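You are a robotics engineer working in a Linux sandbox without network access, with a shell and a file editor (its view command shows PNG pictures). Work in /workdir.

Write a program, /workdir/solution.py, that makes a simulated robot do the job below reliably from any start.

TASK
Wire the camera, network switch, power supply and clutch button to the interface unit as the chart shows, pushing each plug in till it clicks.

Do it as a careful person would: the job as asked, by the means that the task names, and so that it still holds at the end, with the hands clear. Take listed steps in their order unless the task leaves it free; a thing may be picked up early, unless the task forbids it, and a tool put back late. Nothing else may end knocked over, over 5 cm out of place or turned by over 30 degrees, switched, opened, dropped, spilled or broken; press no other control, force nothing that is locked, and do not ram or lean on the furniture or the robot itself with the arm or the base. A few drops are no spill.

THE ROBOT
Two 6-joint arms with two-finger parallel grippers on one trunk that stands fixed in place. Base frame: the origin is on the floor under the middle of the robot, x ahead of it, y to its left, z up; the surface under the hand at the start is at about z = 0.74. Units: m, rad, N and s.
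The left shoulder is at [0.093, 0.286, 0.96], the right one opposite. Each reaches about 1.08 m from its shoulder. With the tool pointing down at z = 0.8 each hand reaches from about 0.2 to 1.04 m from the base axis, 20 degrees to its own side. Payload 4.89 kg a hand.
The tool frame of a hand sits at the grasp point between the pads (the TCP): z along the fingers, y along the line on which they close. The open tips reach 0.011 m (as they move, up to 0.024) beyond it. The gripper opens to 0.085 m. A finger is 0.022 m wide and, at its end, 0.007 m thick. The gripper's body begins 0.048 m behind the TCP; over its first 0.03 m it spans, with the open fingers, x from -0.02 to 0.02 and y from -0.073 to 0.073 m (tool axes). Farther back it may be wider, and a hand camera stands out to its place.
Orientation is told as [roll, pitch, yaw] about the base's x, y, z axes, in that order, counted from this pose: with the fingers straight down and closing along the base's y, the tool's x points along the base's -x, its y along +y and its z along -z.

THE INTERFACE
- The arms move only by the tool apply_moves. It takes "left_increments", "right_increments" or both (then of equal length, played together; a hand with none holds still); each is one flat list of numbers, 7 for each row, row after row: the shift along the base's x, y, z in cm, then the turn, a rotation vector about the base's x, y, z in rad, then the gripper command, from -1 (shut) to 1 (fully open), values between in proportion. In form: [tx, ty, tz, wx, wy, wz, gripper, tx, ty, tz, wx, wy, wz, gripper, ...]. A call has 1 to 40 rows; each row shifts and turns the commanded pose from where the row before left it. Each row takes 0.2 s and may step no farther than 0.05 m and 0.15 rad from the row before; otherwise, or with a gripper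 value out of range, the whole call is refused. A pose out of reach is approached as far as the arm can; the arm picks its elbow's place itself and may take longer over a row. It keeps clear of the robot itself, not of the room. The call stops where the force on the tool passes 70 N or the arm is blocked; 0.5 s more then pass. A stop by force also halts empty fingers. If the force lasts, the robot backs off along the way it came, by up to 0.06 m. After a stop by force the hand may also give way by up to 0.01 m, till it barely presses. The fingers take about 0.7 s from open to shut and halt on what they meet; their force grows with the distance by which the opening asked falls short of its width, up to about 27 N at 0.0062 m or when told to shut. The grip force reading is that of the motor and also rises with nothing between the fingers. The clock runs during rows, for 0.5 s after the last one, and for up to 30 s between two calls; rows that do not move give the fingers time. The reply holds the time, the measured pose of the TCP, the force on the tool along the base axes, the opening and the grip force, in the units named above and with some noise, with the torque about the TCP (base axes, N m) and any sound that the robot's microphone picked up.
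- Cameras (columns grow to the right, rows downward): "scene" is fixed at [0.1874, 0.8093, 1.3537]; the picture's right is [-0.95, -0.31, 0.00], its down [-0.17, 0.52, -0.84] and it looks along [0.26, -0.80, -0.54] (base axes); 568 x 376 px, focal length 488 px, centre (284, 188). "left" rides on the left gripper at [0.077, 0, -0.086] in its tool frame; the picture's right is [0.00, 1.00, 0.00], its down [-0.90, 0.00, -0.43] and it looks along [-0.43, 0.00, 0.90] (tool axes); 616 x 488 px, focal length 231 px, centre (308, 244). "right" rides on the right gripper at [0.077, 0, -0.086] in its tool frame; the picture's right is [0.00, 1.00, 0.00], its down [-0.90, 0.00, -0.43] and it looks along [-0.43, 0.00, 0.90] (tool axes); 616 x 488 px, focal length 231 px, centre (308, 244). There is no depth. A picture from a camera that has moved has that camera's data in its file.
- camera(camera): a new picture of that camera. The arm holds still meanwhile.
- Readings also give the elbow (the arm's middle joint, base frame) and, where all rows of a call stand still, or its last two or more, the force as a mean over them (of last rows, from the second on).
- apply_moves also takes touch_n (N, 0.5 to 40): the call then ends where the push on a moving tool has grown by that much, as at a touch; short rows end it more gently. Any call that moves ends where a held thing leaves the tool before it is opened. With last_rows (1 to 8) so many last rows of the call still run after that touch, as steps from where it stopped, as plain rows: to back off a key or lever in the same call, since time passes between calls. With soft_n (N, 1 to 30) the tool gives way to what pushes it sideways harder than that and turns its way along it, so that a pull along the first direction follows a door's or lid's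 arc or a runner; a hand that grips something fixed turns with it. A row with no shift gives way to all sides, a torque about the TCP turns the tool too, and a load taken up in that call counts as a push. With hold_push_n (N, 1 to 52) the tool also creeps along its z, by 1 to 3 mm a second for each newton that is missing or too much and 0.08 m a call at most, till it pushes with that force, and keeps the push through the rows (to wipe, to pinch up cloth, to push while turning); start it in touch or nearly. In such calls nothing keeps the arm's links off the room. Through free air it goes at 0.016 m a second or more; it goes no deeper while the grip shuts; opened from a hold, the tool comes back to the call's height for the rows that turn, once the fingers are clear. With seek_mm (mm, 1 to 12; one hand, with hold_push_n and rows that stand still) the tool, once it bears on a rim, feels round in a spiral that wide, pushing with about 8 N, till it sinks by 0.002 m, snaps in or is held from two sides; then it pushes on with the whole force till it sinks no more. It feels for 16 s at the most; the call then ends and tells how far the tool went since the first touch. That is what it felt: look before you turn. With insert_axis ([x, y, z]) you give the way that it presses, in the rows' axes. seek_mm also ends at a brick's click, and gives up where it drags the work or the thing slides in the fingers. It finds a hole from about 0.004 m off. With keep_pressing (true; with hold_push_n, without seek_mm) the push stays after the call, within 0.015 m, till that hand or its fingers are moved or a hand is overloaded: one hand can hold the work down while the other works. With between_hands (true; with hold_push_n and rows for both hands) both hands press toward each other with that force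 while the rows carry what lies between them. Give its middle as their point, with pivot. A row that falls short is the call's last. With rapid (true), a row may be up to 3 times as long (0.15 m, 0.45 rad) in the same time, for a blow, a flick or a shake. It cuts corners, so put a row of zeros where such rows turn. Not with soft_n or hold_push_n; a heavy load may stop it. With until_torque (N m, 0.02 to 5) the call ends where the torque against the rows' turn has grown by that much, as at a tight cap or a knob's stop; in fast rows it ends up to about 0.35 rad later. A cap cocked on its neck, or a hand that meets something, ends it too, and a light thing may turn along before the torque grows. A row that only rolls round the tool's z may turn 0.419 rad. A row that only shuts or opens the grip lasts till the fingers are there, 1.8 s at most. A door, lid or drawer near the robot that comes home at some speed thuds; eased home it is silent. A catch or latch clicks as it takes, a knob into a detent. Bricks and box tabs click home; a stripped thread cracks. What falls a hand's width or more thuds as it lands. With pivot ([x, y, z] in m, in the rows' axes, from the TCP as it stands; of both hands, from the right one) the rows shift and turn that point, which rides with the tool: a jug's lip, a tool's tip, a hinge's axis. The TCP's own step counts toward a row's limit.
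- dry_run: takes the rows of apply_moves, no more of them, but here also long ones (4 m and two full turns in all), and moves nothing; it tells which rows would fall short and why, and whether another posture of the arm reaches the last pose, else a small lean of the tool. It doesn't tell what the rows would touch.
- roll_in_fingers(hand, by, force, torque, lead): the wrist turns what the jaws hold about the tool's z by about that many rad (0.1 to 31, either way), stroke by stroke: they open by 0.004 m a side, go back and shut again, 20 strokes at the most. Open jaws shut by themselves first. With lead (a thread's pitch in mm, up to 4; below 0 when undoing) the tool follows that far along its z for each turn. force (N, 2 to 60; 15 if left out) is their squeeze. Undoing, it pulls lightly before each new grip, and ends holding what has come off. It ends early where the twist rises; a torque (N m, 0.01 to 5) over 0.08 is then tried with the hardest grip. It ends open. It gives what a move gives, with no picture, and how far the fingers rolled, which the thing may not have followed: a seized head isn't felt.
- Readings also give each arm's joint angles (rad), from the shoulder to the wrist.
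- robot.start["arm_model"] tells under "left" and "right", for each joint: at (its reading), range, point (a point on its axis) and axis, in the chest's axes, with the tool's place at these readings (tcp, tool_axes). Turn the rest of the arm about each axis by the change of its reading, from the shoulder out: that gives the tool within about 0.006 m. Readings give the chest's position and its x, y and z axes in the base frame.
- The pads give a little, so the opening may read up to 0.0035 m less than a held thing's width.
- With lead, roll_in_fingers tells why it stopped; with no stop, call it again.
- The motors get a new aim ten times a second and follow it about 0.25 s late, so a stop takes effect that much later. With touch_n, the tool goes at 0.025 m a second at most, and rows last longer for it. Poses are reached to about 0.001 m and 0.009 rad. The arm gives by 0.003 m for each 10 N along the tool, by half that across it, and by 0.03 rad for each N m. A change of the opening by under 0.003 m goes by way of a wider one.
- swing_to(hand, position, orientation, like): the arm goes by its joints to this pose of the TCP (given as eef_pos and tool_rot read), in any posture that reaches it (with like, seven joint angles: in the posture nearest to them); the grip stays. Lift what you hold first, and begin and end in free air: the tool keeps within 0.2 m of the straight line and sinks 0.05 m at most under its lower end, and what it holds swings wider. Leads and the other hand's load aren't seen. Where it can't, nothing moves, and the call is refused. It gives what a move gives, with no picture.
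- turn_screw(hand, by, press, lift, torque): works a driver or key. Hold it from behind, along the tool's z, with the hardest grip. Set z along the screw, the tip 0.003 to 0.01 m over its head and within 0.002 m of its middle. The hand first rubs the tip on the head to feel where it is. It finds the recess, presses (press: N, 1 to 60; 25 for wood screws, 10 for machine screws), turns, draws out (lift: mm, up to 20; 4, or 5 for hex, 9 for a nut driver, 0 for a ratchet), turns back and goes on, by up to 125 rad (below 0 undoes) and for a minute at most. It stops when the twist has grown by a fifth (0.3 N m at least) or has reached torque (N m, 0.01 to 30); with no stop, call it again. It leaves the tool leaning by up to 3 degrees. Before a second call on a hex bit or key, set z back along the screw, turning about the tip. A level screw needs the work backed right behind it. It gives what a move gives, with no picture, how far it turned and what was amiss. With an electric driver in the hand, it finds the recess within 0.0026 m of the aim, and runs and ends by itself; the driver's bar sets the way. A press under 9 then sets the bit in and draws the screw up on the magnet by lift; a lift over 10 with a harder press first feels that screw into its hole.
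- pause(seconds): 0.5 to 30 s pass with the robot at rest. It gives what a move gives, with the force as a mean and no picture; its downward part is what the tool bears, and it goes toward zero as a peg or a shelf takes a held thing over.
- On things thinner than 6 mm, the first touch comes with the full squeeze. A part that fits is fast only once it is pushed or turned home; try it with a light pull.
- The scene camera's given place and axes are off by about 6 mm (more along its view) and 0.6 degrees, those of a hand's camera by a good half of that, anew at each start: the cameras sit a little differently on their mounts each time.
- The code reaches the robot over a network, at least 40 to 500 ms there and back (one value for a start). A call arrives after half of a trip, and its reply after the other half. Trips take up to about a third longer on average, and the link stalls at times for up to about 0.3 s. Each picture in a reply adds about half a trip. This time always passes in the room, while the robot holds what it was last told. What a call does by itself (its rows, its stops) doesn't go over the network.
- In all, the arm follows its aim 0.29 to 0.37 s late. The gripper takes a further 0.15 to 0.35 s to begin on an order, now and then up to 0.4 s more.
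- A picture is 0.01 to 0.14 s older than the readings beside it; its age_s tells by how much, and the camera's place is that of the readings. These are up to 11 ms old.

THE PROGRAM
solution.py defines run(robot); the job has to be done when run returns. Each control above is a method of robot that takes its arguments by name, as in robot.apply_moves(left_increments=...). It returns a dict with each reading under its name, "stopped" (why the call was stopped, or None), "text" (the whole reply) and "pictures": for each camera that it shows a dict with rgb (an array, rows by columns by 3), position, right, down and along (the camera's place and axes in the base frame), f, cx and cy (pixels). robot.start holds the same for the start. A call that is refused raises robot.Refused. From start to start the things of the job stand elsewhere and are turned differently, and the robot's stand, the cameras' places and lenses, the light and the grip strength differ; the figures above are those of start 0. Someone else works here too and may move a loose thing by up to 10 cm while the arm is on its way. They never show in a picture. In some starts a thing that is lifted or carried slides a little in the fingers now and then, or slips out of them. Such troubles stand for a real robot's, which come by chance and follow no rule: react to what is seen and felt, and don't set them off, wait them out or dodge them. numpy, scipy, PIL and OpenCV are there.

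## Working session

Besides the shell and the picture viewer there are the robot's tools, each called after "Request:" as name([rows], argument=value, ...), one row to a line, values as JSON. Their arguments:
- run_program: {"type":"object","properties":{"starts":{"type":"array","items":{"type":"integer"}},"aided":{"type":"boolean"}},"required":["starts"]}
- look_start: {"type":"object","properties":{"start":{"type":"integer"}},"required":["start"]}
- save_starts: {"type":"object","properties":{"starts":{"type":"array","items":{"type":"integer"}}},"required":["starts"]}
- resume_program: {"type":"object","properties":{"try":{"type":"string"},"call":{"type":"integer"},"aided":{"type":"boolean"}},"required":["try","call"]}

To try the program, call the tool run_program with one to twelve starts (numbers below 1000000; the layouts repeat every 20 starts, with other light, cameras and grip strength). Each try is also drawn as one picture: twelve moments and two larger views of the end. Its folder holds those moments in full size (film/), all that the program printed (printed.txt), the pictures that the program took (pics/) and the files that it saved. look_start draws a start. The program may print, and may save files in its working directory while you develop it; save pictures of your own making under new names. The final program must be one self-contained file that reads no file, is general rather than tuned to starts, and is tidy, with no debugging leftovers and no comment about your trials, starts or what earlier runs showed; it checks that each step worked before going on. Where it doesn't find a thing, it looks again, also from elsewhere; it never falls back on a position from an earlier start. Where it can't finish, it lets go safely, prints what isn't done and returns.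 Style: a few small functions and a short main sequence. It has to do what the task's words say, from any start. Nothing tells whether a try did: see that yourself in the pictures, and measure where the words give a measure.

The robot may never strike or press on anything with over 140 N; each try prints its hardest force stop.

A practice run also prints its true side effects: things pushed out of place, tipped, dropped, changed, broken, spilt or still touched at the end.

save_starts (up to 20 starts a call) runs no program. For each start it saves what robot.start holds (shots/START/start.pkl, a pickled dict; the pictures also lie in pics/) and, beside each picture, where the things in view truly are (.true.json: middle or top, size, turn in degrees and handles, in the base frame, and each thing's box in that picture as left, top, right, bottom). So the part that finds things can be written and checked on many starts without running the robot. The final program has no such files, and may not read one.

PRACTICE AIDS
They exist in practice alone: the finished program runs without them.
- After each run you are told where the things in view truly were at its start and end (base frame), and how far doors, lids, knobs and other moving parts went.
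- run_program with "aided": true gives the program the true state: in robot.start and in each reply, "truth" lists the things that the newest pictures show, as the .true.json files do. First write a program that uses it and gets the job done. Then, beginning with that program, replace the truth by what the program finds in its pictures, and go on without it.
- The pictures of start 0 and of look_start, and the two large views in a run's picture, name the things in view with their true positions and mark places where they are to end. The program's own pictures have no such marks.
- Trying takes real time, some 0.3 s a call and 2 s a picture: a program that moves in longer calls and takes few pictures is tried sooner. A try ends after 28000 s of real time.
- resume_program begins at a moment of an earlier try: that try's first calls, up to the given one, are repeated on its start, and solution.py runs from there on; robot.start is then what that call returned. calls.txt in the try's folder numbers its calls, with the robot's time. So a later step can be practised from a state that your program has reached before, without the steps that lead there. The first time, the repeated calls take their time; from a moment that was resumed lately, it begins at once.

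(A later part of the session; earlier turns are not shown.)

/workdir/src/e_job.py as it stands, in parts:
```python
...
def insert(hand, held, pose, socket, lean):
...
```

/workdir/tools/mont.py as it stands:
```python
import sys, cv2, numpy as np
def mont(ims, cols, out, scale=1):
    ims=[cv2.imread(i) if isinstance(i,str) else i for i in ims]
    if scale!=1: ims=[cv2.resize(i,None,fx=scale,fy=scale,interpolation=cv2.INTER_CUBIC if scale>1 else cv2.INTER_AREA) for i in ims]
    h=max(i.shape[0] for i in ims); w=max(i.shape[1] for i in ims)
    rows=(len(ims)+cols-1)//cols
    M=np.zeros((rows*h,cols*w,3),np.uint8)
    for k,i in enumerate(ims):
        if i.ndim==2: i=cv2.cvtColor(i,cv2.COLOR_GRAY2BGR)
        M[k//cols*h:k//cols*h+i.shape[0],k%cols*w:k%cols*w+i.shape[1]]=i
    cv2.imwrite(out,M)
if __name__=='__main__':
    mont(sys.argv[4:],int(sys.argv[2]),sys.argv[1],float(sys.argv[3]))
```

```bash
cd /workdir && cut -c1-220 runs/011_start1/log.txt | sed -n 50,330p
```

```text
#46 t91/62 l n18 [0.3948, -0.0023, 0.9586] [0.0, -0.002, -0.002] F [0.0, -1.14, 0.07] op 0.0854 
#47 PIC20 left
#48 t99/69 l n18 [0.3191, -0.1589, 0.889] [-0.004, -0.1, 1.769] F [0.2, -0.3, -0.2] op 0.0315 
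#49 t100/69 l n4 [0.3198, -0.1593, 0.8164] [-0.002, -0.1, 1.769] F [0.45, -0.46, -0.56] op 0.0315 
#50 PIC21 left
  ?survey blue at [ 0.3201 -0.1538  0.747 ] yaw 102 pitch 0.0 m 0.92 ERR [-0.6  1.  -0. ] yaw -0 true tilt 90 z [0.74, 0.754]
  ?close blue at [ 0.3195 -0.1525  0.747 ] yaw 103 pitch -0.0 m 0.91 ERR [ 0.8  1.4 -0. ] yaw 1 true tilt 90 z [0.74, 0.754]
#51 t102/71 l n2 [0.3187, -0.1571, 0.7869] [-0.002, -0.099, 1.794] F [-0.6, -0.1, 0.2] op 0.0315 
#52 t104/72 l n1 [0.3203, -0.1576, 0.7876] [-0.002, -0.099, 1.794] F [-0.6, -0.5, 0.0] op 0.0315 
#53 t106/73 l n6 [0.321, -0.1574, 0.7673] [-0.002, -0.099, 1.794] F [-0.2, -0.7, -0.2] op 0.0315 {'touch_n': 4}
#54 t107/74 l n2 [0.321, -0.1574, 0.7672] [-0.002, -0.099, 1.794] F [0.18, 0.12, 0.25] op 0.018 
  ?held blue at [ 0.3199 -0.1524  0.747 ] yaw 103 pitch -0.1 m 0.00 ERR [ 0.8  0.9 -0. ] yaw 1 true tilt 90 z [0.74, 0.754]
#55 PIC22 left
  ?fit blue at [ 0.3191 -0.1525  0.7469] yaw 102 pitch -4.2 m 0.92 ERR [ 0.7  0.8 -0.1] yaw -0 true tilt 90 z [0.74, 0.754]
#56 t110/77 l n4 [0.3217, -0.1588, 0.8288] [-0.002, -0.099, 1.794] F [0.0, -0.1, -0.7] op 0.018 
#57 t114/82 l n18 [0.4343, 0.0246, 0.8525] [0.0, -0.098, 0.003] F [0.6, 0.7, -0.4] op 0.018 
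#58 t116/84 l n4 [0.4652, 0.0243, 0.8012] [0.0, -0.099, -0.002] F [0.0, 0.0, -0.3] op 0.018 
#59 PIC23 left
  ?carried blue at [0.4703 0.0243 0.781 ] yaw -0 pitch -0.1 m 0.00 ERR [ 0.3  0.3 -0. ] yaw -0 true tilt 90 z [0.774, 0.788]
  ?fit blue at [0.4704 0.0242 0.7808] yaw 0 pitch -5.2 m 0.92 ERR [ 0.4  0.2 -0.2] yaw 0 true tilt 90 z [0.774, 0.788]
#60 t118/86 l n2 [0.4816, 0.0247, 0.8019] [0.0, -0.099, -0.002] F [-0.3, 0.0, -0.1] op 0.018 
#61 t119/87 l n1 [0.481, 0.0259, 0.8011] [0.0, -0.099, -0.002] F [0.1, 0.1, -0.1] op 0.018 
#62 t120/88 l n1 [0.4804, 0.0252, 0.8007] [0.0, -0.099, -0.002] F [1.1, 1.2, 0.1] op 0.018 
#63 t121/89 l n1 [0.4803, 0.0253, 0.7998] [0.0, -0.099, -0.002] F [0.0, 0.6, 0.2] op 0.018 
#64 t122/90 l n1 [0.4813, 0.0257, 0.7999] [0.0, -0.099, -0.002] F [0.4, -0.1, -0.4] op 0.018 
#65 t124/92 l n6 [0.4893, 0.0256, 0.8002] [0.0, -0.099, -0.002] F [1.6, 1.1, -1.2] op 0.018 {'touch_n': 6} stopped in row 6 (left hand): the force on the tool changed by as much as was asked; the commanded pose now li
#66 t126/94 l n7 [0.4952, 0.0258, 0.8001] [-0.002, -0.096, -0.002] F [-2.6, -0.2, 0.0] op 0.018 {'touch_n': 17} heard: snap stopped in row 7 (left hand): the force on the tool changed by as much as was asked; the command
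depth [0.0101 0.0002 0.    ] ['snap']
#67 t128/95 l n3 [0.495, 0.0258, 0.8] [0.0, -0.103, -0.004] F [5.56, -1.21, -4.13] op 0.018 
#68 t130/96 l n3 [0.4952, 0.0258, 0.8001] [0.0, -0.098, -0.004] F [-1.88, -1.48, -1.91] op 0.018 
#69 t131/97 l n1 [0.4964, 0.0255, 0.8002] [0.0, -0.098, -0.004] F [-1.18, -0.31, -0.29] op 0.0299 
#70 t133/98 l n4 [0.4916, 0.0246, 0.8604] [0.0, -0.098, -0.006] F [0.5, 0.0, 0.4] op 0.0299 
===== blue device
#71 t135/98 l n6 [0.3964, -0.0009, 0.9604] [0.004, -0.004, -0.004] F [-0.6, 0.17, 0.25] op 0.0299 
#72 PIC24 left
#73 t142/105 l n17 [0.2651, -0.1701, 0.8874] [-0.002, -0.305, 1.532] F [0.1, 0.0, 0.0] op 0.0323 
#74 t144/105 l n4 [0.2674, -0.1684, 0.8179] [0.0, -0.304, 1.532] F [-0.06, -0.51, -0.4] op 0.0323 
#75 PIC25 left
  ?survey blue at [ 0.2666 -0.1613  0.747 ] yaw 88 pitch 0.0 m 0.92 ERR [-0.4  1.4 -0. ] yaw -0 true tilt 90 z [0.74, 0.754]
  ?close blue at [ 0.2668 -0.1604  0.747 ] yaw 88 pitch -0.1 m 0.92 ERR [ 0.6  1.2 -0. ] yaw 0 true tilt 90 z [0.74, 0.754]
#76 t146/107 l n2 [0.2661, -0.1666, 0.7896] [0.0, -0.305, 1.547] F [0.4, -0.1, 0.5] op 0.0323 
#77 t147/108 l n1 [0.2663, -0.1697, 0.7887] [0.0, -0.305, 1.547] F [-0.9, 0.0, -0.1] op 0.0323 
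#78 t149/109 l n6 [0.2661, -0.17, 0.7667] [0.0, -0.305, 1.547] F [0.2, -0.3, 0.4] op 0.0323 {'touch_n': 4}
#79 t151/110 l n2 [0.2663, -0.1699, 0.7665] [0.0, -0.305, 1.547] F [0.13, 0.0, -0.14] op 0.0181 
  ?held blue at [ 0.2665 -0.1603  0.7469] yaw 89 pitch 0.3 m 0.00 ERR [ 0.6  1.5 -0.1] yaw 1 true tilt 90 z [0.74, 0.754]
#80 PIC26 left
  ?fit blue at [ 0.2657 -0.1602  0.7474] yaw 89 pitch -3.4 m 0.92 ERR [-0.2  1.3  0.4] yaw -0 true tilt 90 z [0.74, 0.754]
#81 t153/113 l n3 [0.2668, -0.1712, 0.8264] [0.0, -0.305, 1.547] F [1.0, 0.8, -0.6] op 0.0181 
#82 t159/122 l n27 [0.4321, 0.324, 0.8483] [0.002, -0.309, -0.002] F [-0.3, 0.2, 0.2] op 0.0181 
#83 t161/124 l n4 [0.4619, 0.3227, 0.7965] [0.004, -0.306, 0.0] F [0.2, -0.4, -0.1] op 0.0181 
#84 PIC27 left
  ?carried blue at [0.4715 0.3228 0.7769] yaw 0 pitch 0.3 m 0.00 ERR [-0.5 -0.2 -0.1] yaw -1 true tilt 90 z [0.77, 0.784]
  ?fit blue at [0.4726 0.3227 0.7772] yaw -0 pitch 2.6 m 0.94 ERR [ 0.6 -0.3  0.2] yaw -1 true tilt 90 z [0.77, 0.784]
#85 t163/126 l n2 [0.4757, 0.3225, 0.7976] [0.004, -0.306, 0.0] F [-0.8, -1.2, -0.6] op 0.0181 
#86 t164/127 l n1 [0.4779, 0.3245, 0.7983] [0.004, -0.306, 0.0] F [0.7, 0.0, -0.7] op 0.0181 
#87 t165/128 l n1 [0.4772, 0.3245, 0.7988] [0.003, -0.304, 0.0] F [0.2, -0.2, -0.4] op 0.0181 
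#88 t167/130 l n6 [0.4808, 0.3245, 0.7991] [0.003, -0.305, 0.0] F [0.2, 0.1, 0.1] op 0.0181 {'touch_n': 6} stopped in row 5 (left hand): the force on the tool changed by as much as was asked; the commanded pose now li
#89 t170/134 l n4 [0.4908, 0.3246, 0.8005] [0.0, -0.253, -0.002] F [-7.68, -0.12, 0.79] op 0.0181 {'hold_push_n': 16, 'seek_mm': 4, 'insert_axis': [1, 0, 0]} the left tool went since the first touch: [0.0073, 0.0004, 0.0
depth [ 0.0096 -0.0001  0.0011] ['snap']
#90 t172/136 l n3 [0.4885, 0.3247, 0.8007] [0.0, -0.262, 0.0] F [8.7, -0.27, -2.09] op 0.0181 
#91 t173/137 l n3 [0.4886, 0.3247, 0.8007] [0.0, -0.254, 0.0] F [0.7, 0.2, 0.08] op 0.0181 
#92 t175/138 l n1 [0.4886, 0.3247, 0.8008] [0.0, -0.254, 0.0] F [0.09, 0.08, -0.1] op 0.0303 
#93 t177/138 l n4 [0.4735, 0.324, 0.8572] [-0.001, -0.255, 0.0] F [-0.3, -0.7, -1.9] op 0.0303 
===== yellow unit
#94 t180/139 l n11 [0.3947, -0.0014, 0.9593] [0.0, 0.0, 0.002] F [-0.33, -0.85, 0.31] op 0.0303 
#95 PIC28 left
#96 t187/145 l n15 [0.2924, -0.0066, 0.8845] [-0.002, -0.097, 1.512] F [0.4, 0.3, -0.2] op 0.0327 
#97 t188/146 l n4 [0.2945, -0.0057, 0.8131] [-0.002, -0.097, 1.51] F [0.29, -0.37, -0.35] op 0.0327 
#98 PIC29 left
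  ?survey yellow at [ 0.2929 -0.      0.747 ] yaw 86 pitch 0.0 m 0.91 ERR [-1.1  1.   0. ] yaw 1 true tilt 90 z [0.74, 0.754]
  ?close yellow at [0.2935 0.0007 0.747 ] yaw 83 pitch -0.1 m 0.86 ERR [-0.4  0.5 -0. ] yaw -2 true tilt 90 z [0.74, 0.754]
#99 t190/148 l n2 [0.294, -0.0059, 0.7855] [0.0, -0.099, 1.445] F [0.2, -0.6, 0.9] op 0.0327 
#100 t192/148 l n1 [0.2937, -0.0047, 0.7872] [0.0, -0.099, 1.445] F [-0.8, -0.4, -0.4] op 0.0327 
#101 t193/149 l n1 [0.2922, -0.0065, 0.7874] [0.0, -0.099, 1.445] F [0.4, 0.2, 0.2] op 0.0327 
#102 t194/150 l n6 [0.2907, -0.0059, 0.7771] [0.002, -0.099, 1.445] F [-0.3, -0.1, 1.1] op 0.0327 {'touch_n': 4} stopped in row 5 (left hand): the force on the tool changed by as much as was asked; the commanded pose now
#103 t197/152 l n2 [0.2911, -0.0061, 0.7787] [0.0, -0.098, 1.445] F [0.45, -0.06, 3.65] op 0.0 
  ?held yellow at [0.292  0.0009 0.747 ] yaw 83 pitch -0.1 m 0.00 ERR [-0.4  2.  -0. ] yaw -2 true tilt 90 z [0.74, 0.754]
#104 PIC30 left
  ?fit yellow at [0.2913 0.0015 0.7481] yaw 82 pitch -3.9 m 0.43 ERR [-0.1 -3.3  1.1] yaw -3 true tilt 90 z [0.74, 0.754]
#105 t199/154 l n4 [0.2905, -0.0054, 0.7856] [0.002, -0.1, 1.445] F [-0.1, -0.3, 0.2] op 0.0  stopped in row 3 (left hand): the held thing left the tool; the commanded pose is now the measured one
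#106 t203/156 l n15 [0.4314, 0.0772, 0.8617] [-0.007, -0.094, 0.003] F [0.5, -1.1, -0.3] op 0.0 
#107 t204/157 l n4 [0.4598, 0.0786, 0.8124] [-0.007, -0.096, 0.005] F [-0.2, 0.2, 0.0] op 0.0 
#108 PIC31 left
  ?carried yellow at [0.4668 0.0784 0.7807] yaw 0 pitch -0.2 m 0.00 ERR [179.1  75.6  33.7] yaw -86 true tilt 90 z [0.74, 0.754]
  ?fit yellow at [0.4668 0.0784 0.7807] yaw 0 pitch -0.2 m 0.00 ERR [179.1  75.6  33.7] yaw -86 true tilt 90 z [0.74, 0.754]
#109 t206/159 l n2 [0.4768, 0.0772, 0.8126] [-0.007, -0.096, 0.005] F [-0.5, 0.7, 0.2] op 0.0 
#110 t207/160 l n1 [0.4767, 0.0773, 0.8114] [-0.007, -0.096, 0.005] F [0.6, 0.4, 0.4] op 0.0 
#111 t209/161 l n6 [0.4881, 0.0775, 0.8105] [-0.007, -0.096, 0.005] F [0.1, 0.2, 0.6] op 0.0 {'touch_n': 6}
#112 t212/162 l n8 [0.5019, 0.078, 0.8115] [-0.005, -0.091, 0.005] F [-7.4, 2.4, 1.1] op 0.0 {'touch_n': 17}
#113 t229/171 l n4 [0.502, 0.0799, 0.8134] [0.002, -0.085, 0.002] F [-7.99, 0.99, 0.74] op 0.0 {'hold_push_n': 16, 'seek_mm': 4, 'insert_axis': [1, 0, 0]} the left tool went since the first touch: [0.0001, 0.0017, 0.0019
depth [0.0208 0.0023 0.0019] []
#114 t230/172 l n3 [0.4999, 0.0788, 0.8162] [-0.002, -0.098, 0.001] F [-0.03, -0.05, 0.07] op 0.0 
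#115 t232/173 l n3 [0.5019, 0.0769, 0.818] [0.002, -0.091, 0.002] F [-4.12, 2.14, -0.44] op 0.0 
#116 t234/174 l n1 [0.5019, 0.0768, 0.8181] [0.002, -0.089, 0.004] F [-0.32, 0.1, -0.11] op 0.0302 
#117 t236/175 l n4 [0.4997, 0.0752, 0.8799] [-0.003, -0.102, 0.003] F [0.3, -0.2, 0.2] op 0.0302 
===== yellow device
#118 t238/175 l n6 [0.3972, -0.0018, 0.9605] [-0.007, -0.012, -0.001] F [-0.78, -0.29, 0.06] op 0.0302 
#119 PIC32 left
#120 t245/182 l n15 [0.2886, -0.0082, 0.8873] [-0.003, -0.11, 1.51] F [0.2, 0.8, 0.3] op 0.0322 
#121 t247/183 l n4 [0.2892, -0.009, 0.8151] [-0.003, -0.11, 1.508] F [0.42, -0.55, -0.2] op 0.0322 
#122 PIC33 left
  ?survey yellow at [0.2861 0.0009 0.747 ] yaw 87 pitch 0.0 m 0.91 ERR [-1.3  1.9  0. ] yaw 1 true tilt 90 z [0.74, 0.754]
  ?close yellow at [0.2867 0.001  0.747 ] yaw 85 pitch -0.1 m 0.85 ERR [-1.2  1.2 -0. ] yaw -1 true tilt 90 z [0.74, 0.754]
#123 t249/185 l n2 [0.2889, -0.0081, 0.7885] [-0.003, -0.11, 1.482] F [0.8, 0.4, 0.7] op 0.0322 
#124 t250/185 l n1 [0.2866, -0.0054, 0.7877] [-0.005, -0.108, 1.482] F [0.2, 0.0, -0.2] op 0.0322 
#125 t251/186 l n6 [0.2864, -0.0045, 0.7781] [-0.002, -0.108, 1.482] F [0.3, 0.0, 1.3] op 0.0322 {'touch_n': 4} stopped in row 5 (left hand): the force on the tool changed by as much as was asked; the commanded pose now 
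#126 t253/188 l n2 [0.2865, -0.0048, 0.7788] [-0.003, -0.108, 1.482] F [-0.02, 0.3, 2.07] op 0.0002 
  ?held yellow at [0.2871 0.0009 0.7468] yaw 85 pitch 0.5 m 0.00 ERR [-1.2  0.8 -0.2] yaw -1 true tilt 90 z [0.74, 0.754]
#127 PIC34 left
  ?fit yellow at [ 0.2867 -0.0063  0.739 ] yaw 85 pitch -50.7 m 0.60 ERR [-8.4  0.6 -8. ] yaw -2 true tilt 90 z [0.74, 0.754]
#128 t255/190 l n4 [0.2863, -0.0042, 0.7832] [-0.003, -0.108, 1.482] F [0.6, -0.1, -0.7] op 0.0002  stopped in row 3 (left hand): the held thing left the tool; the commanded pose is now the measured one
#129 t259/192 l n15 [0.4328, 0.1999, 0.8611] [0.0, -0.101, 0.0] F [1.0, 0.3, -0.6] op 0.0002 
#130 t260/193 l n4 [0.4617, 0.1995, 0.81] [-0.002, -0.098, 0.0] F [-0.5, 0.4, -0.1] op 0.0002 
#131 PIC35 left
  ?carried yellow at [0.4671 0.1994 0.778 ] yaw -0 pitch -0.1 m 0.00 ERR [179.1 197.5  31. ] yaw -87 true tilt 90 z [0.74, 0.754]
  ?fit yellow at [0.4671 0.1994 0.778 ] yaw -0 pitch -0.1 m 0.00 ERR [179.1 197.5  31. ] yaw -87 true tilt 90 z [0.74, 0.754]
#132 t262/195 l n2 [0.4786, 0.1997, 0.8108] [-0.002, -0.1, 0.0] F [0.6, 0.3, -0.4] op 0.0002 
#133 t263/195 l n1 [0.4785, 0.1997, 0.8108] [-0.002, -0.1, 0.0] F [0.2, 0.0, 0.6] op 0.0002 
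#134 t264/196 l n1 [0.4795, 0.2001, 0.8119] [-0.002, -0.1, 0.0] F [-0.5, 0.2, 0.4] op 0.0002 
#135 t266/197 l n6 [0.4905, 0.1997, 0.8123] [-0.002, -0.1, 0.0] F [-0.4, 0.8, 0.6] op 0.0002 {'touch_n': 6}
#136 t269/198 l n9 [0.502, 0.1999, 0.8116] [-0.002, -0.087, -0.002] F [-11.7, -1.5, 3.2] op 0.0002 {'touch_n': 17}
#137 t286/207 l n4 [0.5021, 0.2023, 0.8078] [-0.021, -0.086, -0.003] F [-8.14, 0.04, 0.68] op 0.0002 {'hold_push_n': 16, 'seek_mm': 4, 'insert_axis': [1, 0, 0]} the left tool went since the first touch: [0.0, 0.0025, -0.
depth [ 0.0192  0.0026 -0.0039] []
#138 t288/208 l n3 [0.4993, 0.2032, 0.8091] [-0.016, -0.101, -0.003] F [-0.12, -0.03, 0.11] op 0.0002 
#139 t289/209 l n3 [0.5018, 0.2045, 0.8089] [-0.017, -0.098, -0.003] F [-2.76, -1.59, 1.05] op 0.0002 
#140 t291/209 l n1 [0.5019, 0.2052, 0.8085] [-0.016, -0.095, 0.003] F [-2.92, 0.57, 0.46] op 0.0297 
#141 t292/210 l n3 [0.4993, 0.2081, 0.8685] [-0.018, -0.098, 0.005] F [-0.3, 0.3, 0.3] op 0.0298 
#142 t295/211 l n9 [0.3951, 0.0013, 0.9592] [0.007, -0.017, 0.005] F [-0.4, -0.43, 0.32] op 0.0298 
#143 PIC36 left
#144 t299/214 l n16 [0.4201, 0.5998, 1.0501] [0.003, -0.016, 0.005] F [0.3, -0.4, -1.1] op 0.0298 
===== red unit
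#145 t304/215 r n18 [0.3918, -0.0036, 0.9631] [0.004, -0.002, 0.003] F [0.32, 0.92, 0.3] op 0.0852 
#146 PIC37 right
#147 t311/221 r n13 [0.3122, 0.0067, 0.886] [0.002, -0.101, -1.285] F [-0.7, 0.8, -0.5] op 0.0285 
#148 t313/222 r n4 [0.3131, 0.0078, 0.8169] [0.0, -0.101, -1.285] F [0.31, 0.46, -0.4] op 0.0285 
#149 PIC38 right
  ?survey red at [0.3157 0.0029 0.747 ] yaw -74 pitch -0.0 m 0.87 ERR [ 0.  -0.3  0. ] yaw 0 true tilt 90 z [0.74, 0.754]
  ?close red at [0.3161 0.0033 0.747 ] yaw -74 pitch -0.0 m 0.94 ERR [-0.3  0.2 -0. ] yaw 0 true tilt 90 z [0.74, 0.754]
#150 t315/224 r n2 [0.3133, 0.0083, 0.7901] [0.002, -0.101, -1.285] F [-0.3, 0.3, -0.5] op 0.0285 
#151 t316/225 r n1 [0.3138, 0.0069, 0.7878] [0.002, -0.101, -1.285] F [0.6, 0.1, -0.2] op 0.0285 
#152 t317/225 r n1 [0.3144, 0.0072, 0.7867] [0.0, -0.101, -1.285] F [-0.4, -0.2, 0.4] op 0.0285 
#153 t318/226 r n6 [0.3148, 0.0072, 0.7785] [0.0, -0.1, -1.285] F [-0.2, 1.0, 0.3] op 0.0289 {'touch_n': 4} stopped in row 5 (right hand): the force on the tool changed by as much as was asked; the commanded pose now l
#154 t320/228 r n2 [0.3151, 0.0073, 0.7785] [0.0, -0.1, -1.285] F [0.0, -0.03, 0.78] op 0.0 
  ?held red at [0.3163 0.0034 0.747 ] yaw -74 pitch 0.0 m 0.00 ERR [-0.3  0.3 -0. ] yaw 0 true tilt 90 z [0.74, 0.754]
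#155 PIC39 right
  ?fit red at [0.3143 0.011  0.7406] yaw -74 pitch -47.5 m 0.80 ERR [-8.2  0.6 -6.4] yaw 0 true tilt 90 z [0.74, 0.754]
#156 t323/230 r n4 [0.3175, 0.0064, 0.8377] [0.0, -0.1, -1.285] F [0.7, -0.5, 0.2] op 0.0 
#157 t326/232 r n13 [0.4375, -0.0788, 0.8606] [0.004, -0.103, 0.0] F [0.1, -0.2, -0.5] op 0.0 
#158 t328/233 r n4 [0.466, -0.0799, 0.8099] [0.004, -0.103, 0.0] F [-0.1, 0.2, -0.7] op 0.0 
#159 PIC40 right
  ?carried red at [ 0.4702 -0.0798  0.7784] yaw 0 pitch 0.2 m 0.00 ERR [154.2 -82.8  31.4] yaw 74 true tilt 90 z [0.74, 0.754]
  ?fit red at [ 0.4702 -0.0798  0.7784] yaw 0 pitch 0.2 m 0.00 ERR [154.2 -82.8  31.4] yaw 74 true tilt 90 z [0.74, 0.754]
#160 t330/235 r n2 [0.4816, -0.0785, 0.8109] [0.004, -0.103, 0.0] F [-0.4, 0.7, -0.2] op 0.0 
#161 t332/236 r n6 [0.4921, -0.0789, 0.8115] [0.004, -0.103, 0.0] F [0.2, -0.3, -0.2] op 0.0 {'touch_n': 6}
#162 t334/237 r n7 [0.5017, -0.079, 0.8116] [0.001, -0.096, 0.0] F [-8.8, 0.0, 4.3] op 0.0 {'touch_n': 17}
#163 t351/247 r n4 [0.5022, -0.0759, 0.8141] [-0.002, -0.08, -0.014] F [-8.48, -0.6, 0.29] op 0.0 {'hold_push_n': 16, 'seek_mm': 4, 'insert_axis': [1, 0, 0]} the right tool went since the first touch: [0.0003, 0.0031, 0.
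depth [0.0165 0.0025 0.0028] []
#164 t352/247 r n3 [0.5002, -0.0768, 0.816] [0.002, -0.089, -0.015] F [0.24, 0.01, 0.27] op 0.0 
#165 t354/248 r n3 [0.502, -0.0771, 0.8171] [0.004, -0.085, -0.014] F [-2.92, 0.91, 0.38] op 0.0 
#166 t356/249 r n1 [0.5018, -0.0779, 0.8168] [0.002, -0.08, -0.012] F [-4.28, -1.15, 0.38] op 0.0257 
#167 t357/250 r n4 [0.4997, -0.0793, 0.8784] [0.004, -0.086, -0.014] F [0.5, -0.3, -0.6] op 0.0259 
===== red device
#168 t360/250 r n6 [0.3961, -0.003, 0.9615] [0.005, -0.014, 0.004] F [-0.61, 0.41, 0.53] op 0.0259 
#169 PIC41 right
#170 t366/257 r n13 [0.3168, 0.0073, 0.8856] [0.002, -0.114, -1.274] F [0.6, 0.1, -0.9] op 0.0282 
#171 t368/257 r n4 [0.3149, 0.0075, 0.8169] [0.002, -0.112, -1.272] F [0.17, 0.34, -0.6] op 0.0282 
#172 PIC42 right
  ?survey red at [0.3155 0.0028 0.747 ] yaw -73 pitch -0.0 m 0.85 ERR [ 0.1 -0.5  0. ] yaw 1 true tilt 90 z [0.74, 0.754]
  ?close red at [0.3155 0.0031 0.747 ] yaw -74 pitch -0.0 m 0.92 ERR [-0.2 -0.4  0. ] yaw 0 true tilt 90 z [0.74, 0.754]
#173 t370/259 r n2 [0.3161, 0.0084, 0.7887] [0.002, -0.111, -1.281] F [-1.0, 0.3, 0.9] op 0.0282 
#174 t371/260 r n1 [0.3153, 0.0081, 0.7875] [0.002, -0.111, -1.281] F [0.8, 0.0, -0.7] op 0.0282 
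#175 t373/261 r n6 [0.3159, 0.0074, 0.7786] [0.0, -0.111, -1.281] F [-0.3, 0.2, 1.8] op 0.0283 {'touch_n': 4} stopped in row 5 (right hand): the force on the tool changed by as much as was asked; the commanded pose now l
#176 t375/262 r n2 [0.3159, 0.0074, 0.7787] [0.0, -0.111, -1.281] F [-0.15, -0.03, 0.93] op 0.0 
  ?held red at [0.317  0.0036 0.7468] yaw -73 pitch 0.6 m 0.00 ERR [-0.2  1.2 -0.2] yaw 1 true tilt 90 z [0.74, 0.754]
#177 PIC43 right
  ?fit red at [0.3145 0.011  0.7411] yaw -73 pitch -45.7 m 0.77 ERR [-8.1  0.8 -5.9] yaw 1 true tilt 90 z [0.74, 0.754]
#178 t377/265 r n4 [0.315, 0.008, 0.8368] [0.002, -0.111, -1.281] F [0.2, -0.1, 0.4] op 0.0 
#179 t381/266 r n13 [0.4357, -0.2016, 0.8616] [0.008, -0.098, 0.002] F [0.6, -0.3, 0.1] op 0.0 
#180 t382/267 r n4 [0.4644, -0.2021, 0.8116] [0.007, -0.098, 0.002] F [0.4, 0.6, 0.5] op 0.0 
#181 PIC44 right
  ?carried red at [ 0.468  -0.2019  0.7797] yaw 0 pitch -0.1 m 0.00 ERR [ 151.4 -205.3   32.7] yaw 74 true tilt 90 z [0.74, 0.754]
  ?fit red at [ 0.468  -0.2019  0.7797] yaw 0 pitch -0.1 m 0.00 ERR [ 151.4 -205.3   32.7] yaw 74 true tilt 90 z [0.74, 0.754]
#182 t384/269 r n2 [0.4808, -0.2014, 0.8114] [0.007, -0.098, 0.0] F [0.1, -0.7, 0.5] op 0.0 
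#183 t385/270 r n1 [0.4824, -0.2006, 0.8116] [0.007, -0.098, 0.0] F [0.4, -0.3, -0.7] op 0.0 
#184 t387/271 r n6 [0.4939, -0.2008, 0.8123] [0.007, -0.098, 0.0] F [-0.4, 0.8, -0.2] op 0.0 {'touch_n': 6}
#185 t389/272 r n7 [0.502, -0.1999, 0.8115] [0.009, -0.082, 0.002] F [-16.3, 2.4, 4.7] op 0.0 {'touch_n': 17}
#186 t406/281 r n4 [0.5018, -0.2007, 0.8165] [-0.037, -0.087, 0.007] F [-8.24, 0.31, 0.62] op 0.0 {'hold_push_n': 16, 'seek_mm': 4, 'insert_axis': [1, 0, 0]} the right tool went since the first touch: [-0.0002, -0.0009, 
depth [ 0.0156 -0.0002  0.0049] []
#187 t408/282 r n3 [0.499, -0.2018, 0.8174] [-0.042, -0.1, 0.007] F [0.07, -0.13, 0.11] op 0.0 
#188 t409/283 r n3 [0.5016, -0.2027, 0.8185] [-0.038, -0.096, 0.007] F [-3.35, 1.73, 0.63] op 0.0 
#189 t412/284 r n1 [0.5016, -0.2026, 0.8185] [-0.038, -0.095, 0.007] F [-0.76, 0.17, -0.02] op 0.026 
#190 t413/284 r n4 [0.4986, -0.2026, 0.8793] [-0.045, -0.098, 0.007] F [0.8, 0.4, -0.6] op 0.026 
===== green unit
#191 t416/285 r n8 [0.3975, -0.0017, 0.9578] [-0.009, -0.011, -0.002] F [-0.56, 0.48, 0.26] op 0.026 
#192 PIC45 right
#193 t422/290 r n12 [0.412, 0.0153, 0.8875] [-0.011, -0.114, -1.144] F [-0.1, -0.8, -1.2] op 0.028 
#194 t423/291 r n4 [0.4122, 0.0166, 0.8148] [-0.011, -0.114, -1.144] F [0.35, 0.38, -0.41] op 0.028 
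#195 PIC46 right
  ?survey green at [0.4113 0.0102 0.747 ] yaw -65 pitch -0.0 m 0.90 ERR [-0.4 -0.6 -0. ] yaw 1 true tilt 90 z [0.74, 0.754]
  ?close green at [0.4115 0.0105 0.747 ] yaw -66 pitch -0.1 m 0.94 ERR [-0.7 -0.2 -0. ] yaw 0 true tilt 90 z [0.74, 0.754]
#196 t425/293 r n2 [0.412, 0.0165, 0.7883] [-0.01, -0.113, -1.152] F [-0.4, -0.1, 0.9] op 0.028 
#197 t426/295 r n1 [0.4099, 0.0171, 0.7875] [0.002, -0.094, -1.143] F [-0.1, 0.4, 0.3] op 0.028 
#198 t427/296 r n1 [0.4081, 0.0159, 0.7874] [0.002, -0.094, -1.143] F [-0.5, 0.1, -0.4] op 0.028 
#199 t430/298 r n6 [0.4071, 0.0153, 0.7666] [0.0, -0.094, -1.143] F [0.1, 0.2, -0.2] op 0.028 {'touch_n': 4}
#200 t431/300 r n2 [0.4071, 0.0153, 0.7665] [0.0, -0.094, -1.143] F [-0.01, -0.3, 0.13] op 0.0141 
  ?held green at [0.4097 0.0097 0.747 ] yaw -65 pitch -0.3 m 0.00 ERR [-0.7 -2.3  0. ] yaw 1 true tilt 90 z [0.74, 0.754]
#201 PIC47 right
  ?fit green at [0.4097 0.0094 0.7466] yaw -66 pitch -3.1 m 0.93 ERR [-0.5 -0.2 -0.4] yaw 0 true tilt 90 z [0.739, 0.755]
#202 t433/304 r n4 [0.4051, 0.0132, 0.8286] [0.0, -0.096, -1.143] F [-0.3, -0.2, -0.1] op 0.0141 
#203 t437/309 r n12 [0.432, -0.0274, 0.8491] [0.003, -0.098, -0.002] F [0.0, 1.0, -0.2] op 0.0141 
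#204 t438/311 r n4 [0.462, -0.0277, 0.7988] [0.003, -0.098, -0.002] F [-0.3, -0.6, -1.7] op 0.0141 
#205 PIC48 right
  ?carried green at [ 0.4683 -0.0277  0.7794] yaw -0 pitch -0.1 m 0.00 ERR [-0.7  0.3  0.4] yaw 1 true tilt 90 z [0.772, 0.787]
  ?fit green at [ 0.4699 -0.028   0.7787] yaw -0 pitch -1.3 m 0.93 ERR [ 0.9 -0.  -0.3] yaw 1 true tilt 90 z [0.772, 0.787]
#206 t440/314 r n2 [0.4768, -0.0277, 0.7996] [0.003, -0.096, -0.002] F [0.4, -0.1, 0.0] op 0.0141 
#207 t441/315 r n1 [0.4776, -0.0273, 0.7995] [0.003, -0.098, -0.002] F [0.0, -0.3, -0.7] op 0.0141 
#208 t442/316 r n1 [0.4769, -0.0257, 0.7996] [0.003, -0.098, -0.002] F [0.3, -0.2, 0.0] op 0.0141 
#209 t443/316 r n1 [0.4775, -0.0265, 0.7994] [0.003, -0.098, -0.002] F [-0.3, 0.2, 0.2] op 0.0141 
#210 t446/318 r n6 [0.4854, -0.0264, 0.7994] [0.007, -0.096, 0.002] F [-3.2, 3.2, 1.3] op 0.0141 {'touch_n': 6}
#211 t448/321 r n9 [0.4959, -0.0261, 0.7991] [0.007, -0.086, 0.002] F [-1.9, 0.2, 0.0] op 0.0136 {'touch_n': 17} heard: snap stopped in row 9 (right hand): the force on the tool changed by as much as was asked; the comma
depth [ 0.0144  0.0003 -0.0001] ['snap']
#212 t450/322 r n3 [0.4954, -0.0261, 0.7987] [0.004, -0.103, 0.002] F [7.77, 1.51, -2.7] op 0.0136 
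#213 t451/323 r n3 [0.4955, -0.026, 0.7988] [0.002, -0.098, 0.002] F [0.42, 0.53, -0.07] op 0.0136 
#214 t453/324 r n1 [0.4955, -0.0261, 0.7979] [0.002, -0.098, 0.002] F [-0.16, -0.25, 0.05] op 0.026 
#215 t454/324 r n3 [0.4896, -0.0261, 0.856] [0.002, -0.099, 0.001] F [0.5, 0.1, -0.8] op 0.026 
===== green device
#216 t456/325 r n6 [0.3955, -0.0011, 0.9582] [-0.005, -0.014, 0.002] F [-0.88, -0.05, 0.37] op 0.026 
#217 PIC49 right
#218 t462/331 r n9 [0.3629, -0.0195, 0.885] [-0.004, -0.113, -0.815] F [-0.6, -0.1, -1.2] op 0.0281 
#219 t464/331 r n4 [0.3637, -0.0195, 0.8149] [-0.003, -0.113, -0.813] F [0.33, 0.2, -0.34] op 0.0278 
#220 PIC50 right
  ?survey green at [ 0.3689 -0.023   0.747 ] yaw -47 pitch -0.0 m 0.91 ERR [-0.1 -0.1 -0. ] yaw 0 true tilt 90 z [0.74, 0.754]
  ?close green at [ 0.3686 -0.0229  0.747 ] yaw -47 pitch -0.1 m 0.92 ERR [-0.4 -0.2 -0. ] yaw 0 true tilt 90 z [0.74, 0.754]
#221 t466/333 r n2 [0.3645, -0.0175, 0.7867] [-0.005, -0.113, -0.813] F [-1.0, 0.4, -0.3] op 0.0278 
#222 t468/334 r n6 [0.3632, -0.0191, 0.7647] [-0.003, -0.113, -0.813] F [-0.7, -0.7, 0.0] op 0.0278 {'touch_n': 4}
#223 t470/335 r n2 [0.3632, -0.0187, 0.7653] [-0.002, -0.113, -0.813] F [0.3, 0.17, 1.1] op 0.0141 
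  ?held green at [ 0.3678 -0.0236  0.7468] yaw -47 pitch 0.7 m 0.00 ERR [-0.4 -1.3 -0.2] yaw 0 true tilt 90 z [0.74, 0.754]
#224 PIC51 right
  ?fit green at [ 0.3681 -0.0246  0.746 ] yaw -47 pitch -1.5 m 0.92 ERR [ 0.5 -0.3 -1. ] yaw -0 true tilt 90 z [0.74, 0.754]
#225 t472/339 r n3 [0.3646, -0.0207, 0.8258] [-0.003, -0.113, -0.813] F [0.6, 0.6, -0.8] op 0.0141 
#226 t476/344 r n16 [0.4316, -0.3291, 0.8482] [0.0, -0.114, -0.002] F [0.8, 0.3, 0.0] op 0.0141 
#227 t477/346 r n4 [0.4595, -0.3275, 0.7978] [0.0, -0.114, -0.002] F [0.1, -0.2, 1.2] op 0.0141 
#228 PIC52 right
  ?carried green at [ 0.4663 -0.3275  0.7793] yaw -0 pitch 0.8 m 0.00 ERR [-0.7  0.5  0.3] yaw -0 true tilt 90 z [0.772, 0.787]
  ?fit green at [ 0.4679 -0.3278  0.7783] yaw -1 pitch -0.7 m 0.92 ERR [ 0.9  0.2 -0.7] yaw -1 true tilt 90 z [0.772, 0.787]
#229 t479/349 r n2 [0.4752, -0.3281, 0.7989] [0.0, -0.114, -0.002] F [-0.4, -0.6, 0.2] op 0.0141 
#230 t480/350 r n1 [0.4773, -0.3262, 0.7989] [0.0, -0.114, -0.002] F [0.2, 0.7, -0.3] op 0.0141 
#231 t481/351 r n1 [0.4778, -0.3251, 0.7981] [0.0, -0.114, -0.002] F [-0.2, -0.7, -0.8] op 0.0141 
#232 t482/352 r n1 [0.4776, -0.3252, 0.7982] [0.0, -0.114, -0.002] F [0.0, 0.2, -0.6] op 0.0141 
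#233 t484/354 r n6 [0.4827, -0.3252, 0.7981] [0.002, -0.114, -0.002] F [0.9, 2.3, 0.1] op 0.0141 {'touch_n': 6} stopped in row 6 (right hand): the force on the tool changed by as much as was asked; the commanded pose now
#234 t493/363 r n4 [0.4947, -0.3235, 0.7989] [-0.012, -0.072, -0.045] F [-6.84, -0.51, 0.39] op 0.0141 {'hold_push_n': 16, 'seek_mm': 4, 'insert_axis': [1, 0, 0]} the right tool went since the first touch: [0.0062, 0.001
depth [0.0136 0.002  0.0004] ['snap']
#235 t495/365 r n3 [0.4927, -0.3238, 0.7988] [-0.011, -0.075, -0.04] F [10.4, 2.16, -5.47] op 0.0141 
#236 t496/366 r n3 [0.4927, -0.3238, 0.7989] [-0.009, -0.07, -0.04] F [1.21, 3.97, -0.47] op 0.0141 
#237 t498/367 r n1 [0.4922, -0.3253, 0.799] [-0.009, -0.07, -0.04] F [0.31, 0.66, -0.47] op 0.0256 
#238 t499/367 r n4 [0.4854, -0.3239, 0.8582] [-0.009, -0.072, -0.04] F [0.2, -0.2, -0.4] op 0.0256 
#239 t502/369 r n11 [0.3923, -0.0002, 0.9596] [-0.004, 0.004, -0.002] F [-0.55, 0.73, 0.02] op 0.0256 
#240 PIC53 right
#241 t507/371 r n16 [0.4174, -0.6021, 1.0441] [-0.002, 0.004, -0.002] F [0.0, 0.3, -0.2] op 0.0256 
```

View /workdir/runs/011_start1/film.png

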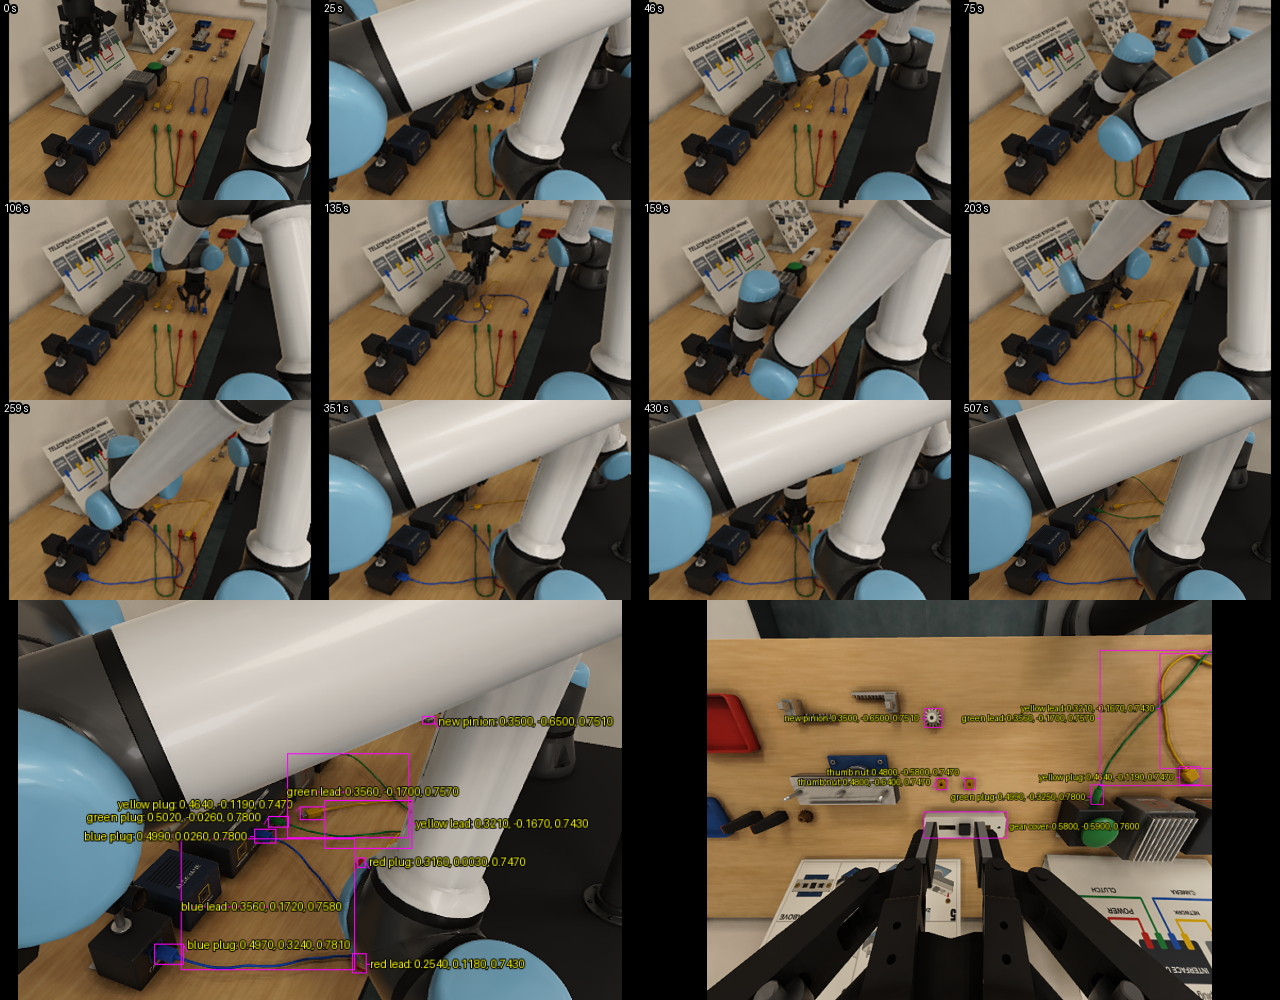

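```bash
cd /workdir && ls runs/011_start1/pics | head -8; ls runs/011_start1/pics | wc -l; P=runs/011_start1/pics; python3 tools/mont.py v/a.png 3 0.75 $(for n in 020 024 028 029 036 053; do ls $P/${n}_*.png; done)
```

```text
000_left.json
000_left.png
000_right.json
000_right.png
000_scene.json
000_scene.png
004_right.json
004_right.png
112ls: cannot access 'runs/011_start1/pics/024_*.png': No such file or directory
ls: cannot access 'runs/011_start1/pics/028_*.png': No such file or directory
ls: cannot access 'runs/011_start1/pics/029_*.png': No such file or directory
```

View /workdir/v/a.png

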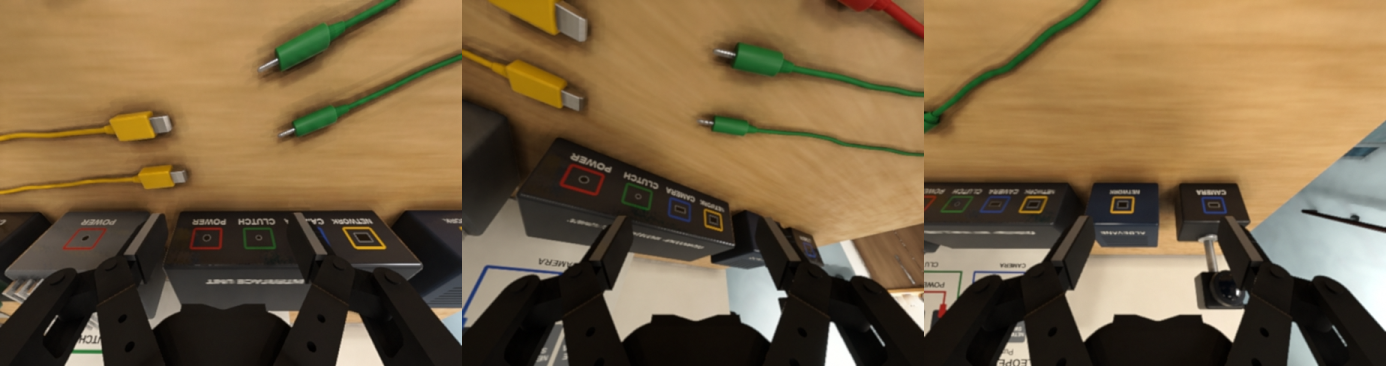

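```bash
cd /workdir && P=runs/011_start1/pics; ls $P | grep png | tr '\n' ' '; python3 tools/mont.py v/a.png 3 0.8 $(for n in 047 072 095 098 143 240; do ls $P/${n}_*.png; done)
```

```text
000_left.png 000_right.png 000_scene.png 004_right.png 008_right.png 010_right.png 013_right.png 015_right.png 018_right.png 020_right.png 023_right.png 025_right.png 027_right.png 034_left.png 036_left.png 039_left.png 041_left.png 044_left.png 046_left.png 049_left.png 051_left.png 053_left.png 059_left.png 063_left.png 069_left.png 074_left.png 089_left.png 094_left.png 100_left.png 105_left.png 118_left.png 121_left.png 128_left.png 133_left.png 145_left.png 149_left.png 154_left.png 159_left.png 172_left.png 176_right.png 179_right.png 186_right.png 190_right.png 201_right.png 204_right.png 210_right.png 214_right.png 226_right.png 229_right.png 236_right.png 240_right.png 253_right.png 256_right.png 260_right.png 265_right.png 277_right.png ls: cannot access 'runs/011_start1/pics/047_*.png': No such file or directory
ls: cannot access 'runs/011_start1/pics/072_*.png': No such file or directory
ls: cannot access 'runs/011_start1/pics/095_*.png': No such file or directory
ls: cannot access 'runs/011_start1/pics/098_*.png': No such file or directory
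ls: cannot access 'runs/011_start1/pics/143_*.png': No such file or directory
```

View /workdir/v/a.png

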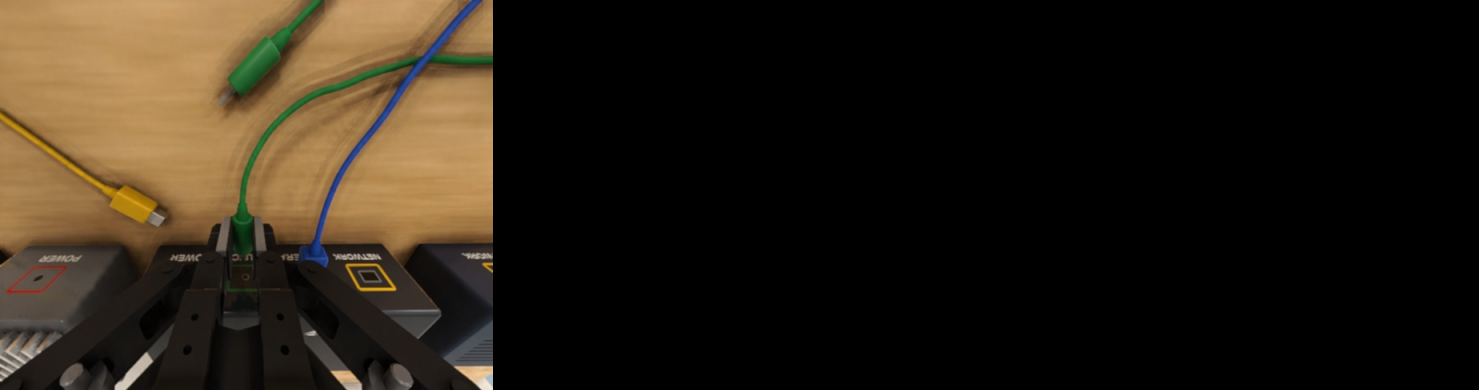

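```bash
cd /workdir && cat tools/mont.py; cat > tools/pm.py <<'EOF'
"""python3 tools/pm.py runprefix cols scale n1 n2 ...  -> v/a.png  (n = PIC number in log)"""
import sys, glob
sys.path.insert(0, '/workdir/tools')
from PIL import Image, ImageDraw
def pics(run):
    d = sorted(glob.glob(f'/workdir/runs/{run}*'))[0]
    return [p for p in sorted(glob.glob(d + '/pics/*.png'), key=lambda p: int(p.split('/')[-1].split('_')[0])) if not p.split('/')[-1].startswith('000')]
if __name__ == '__main__':
    run, cols, scale = sys.argv[1], int(sys.argv[2]), float(sys.argv[3])
    P = pics(run); ims = []
    for a in sys.argv[4:]:
        crop = a.endswith('c'); n = int(a.rstrip('c'))
        im = Image.open(P[n - 1 if n > 0 else n]).convert('RGB')
        if crop: im = im.crop((154, 170, 462, 414))
        im = im.resize((int(616 * scale), int(488 * scale)), Image.LANCZOS)
        ImageDraw.Draw(im).text((4, 4), a, fill=(255, 255, 255)); ims.append(im)
    w, h = ims[0].size
    out = Image.new('RGB', (w * min(cols, len(ims)), h * ((len(ims) + cols - 1) // cols)))
    for k, im in enumerate(ims): out.paste(im, (w * (k % cols), h * (k // cols)))
    out.save('/workdir/v/a.png')
EOF
python3 tools/pm.py 011 3 0.8 20 24 28 29 36 53; head -12 runs/011_start1/calls.txt
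```

```text
import sys, cv2, numpy as np
def mont(ims, cols, out, scale=1):
    ims=[cv2.imread(i) if isinstance(i,str) else i for i in ims]
    if scale!=1: ims=[cv2.resize(i,None,fx=scale,fy=scale,interpolation=cv2.INTER_CUBIC if scale>1 else cv2.INTER_AREA) for i in ims]
    h=max(i.shape[0] for i in ims); w=max(i.shape[1] for i in ims)
    rows=(len(ims)+cols-1)//cols
    M=np.zeros((rows*h,cols*w,3),np.uint8)
    for k,i in enumerate(ims):
        if i.ndim==2: i=cv2.cvtColor(i,cv2.COLOR_GRAY2BGR)
        M[k//cols*h:k//cols*h+i.shape[0],k%cols*w:k%cols*w+i.shape[1]]=i
    cv2.imwrite(out,M)
if __name__=='__main__':
    mont(sys.argv[4:],int(sys.argv[2]),sys.argv[1],float(sys.argv[3]))
1 3.0 s apply_moves
2 5.7 s apply_moves
3 5.9 s camera
4 9.3 s apply_moves
5 11.2 s apply_moves
6 11.4 s camera
7 13.9 s apply_moves
8 14.2 s camera
9 17.7 s apply_moves
10 17.9 s camera
11 21.5 s apply_moves
12 21.7 s camera
```

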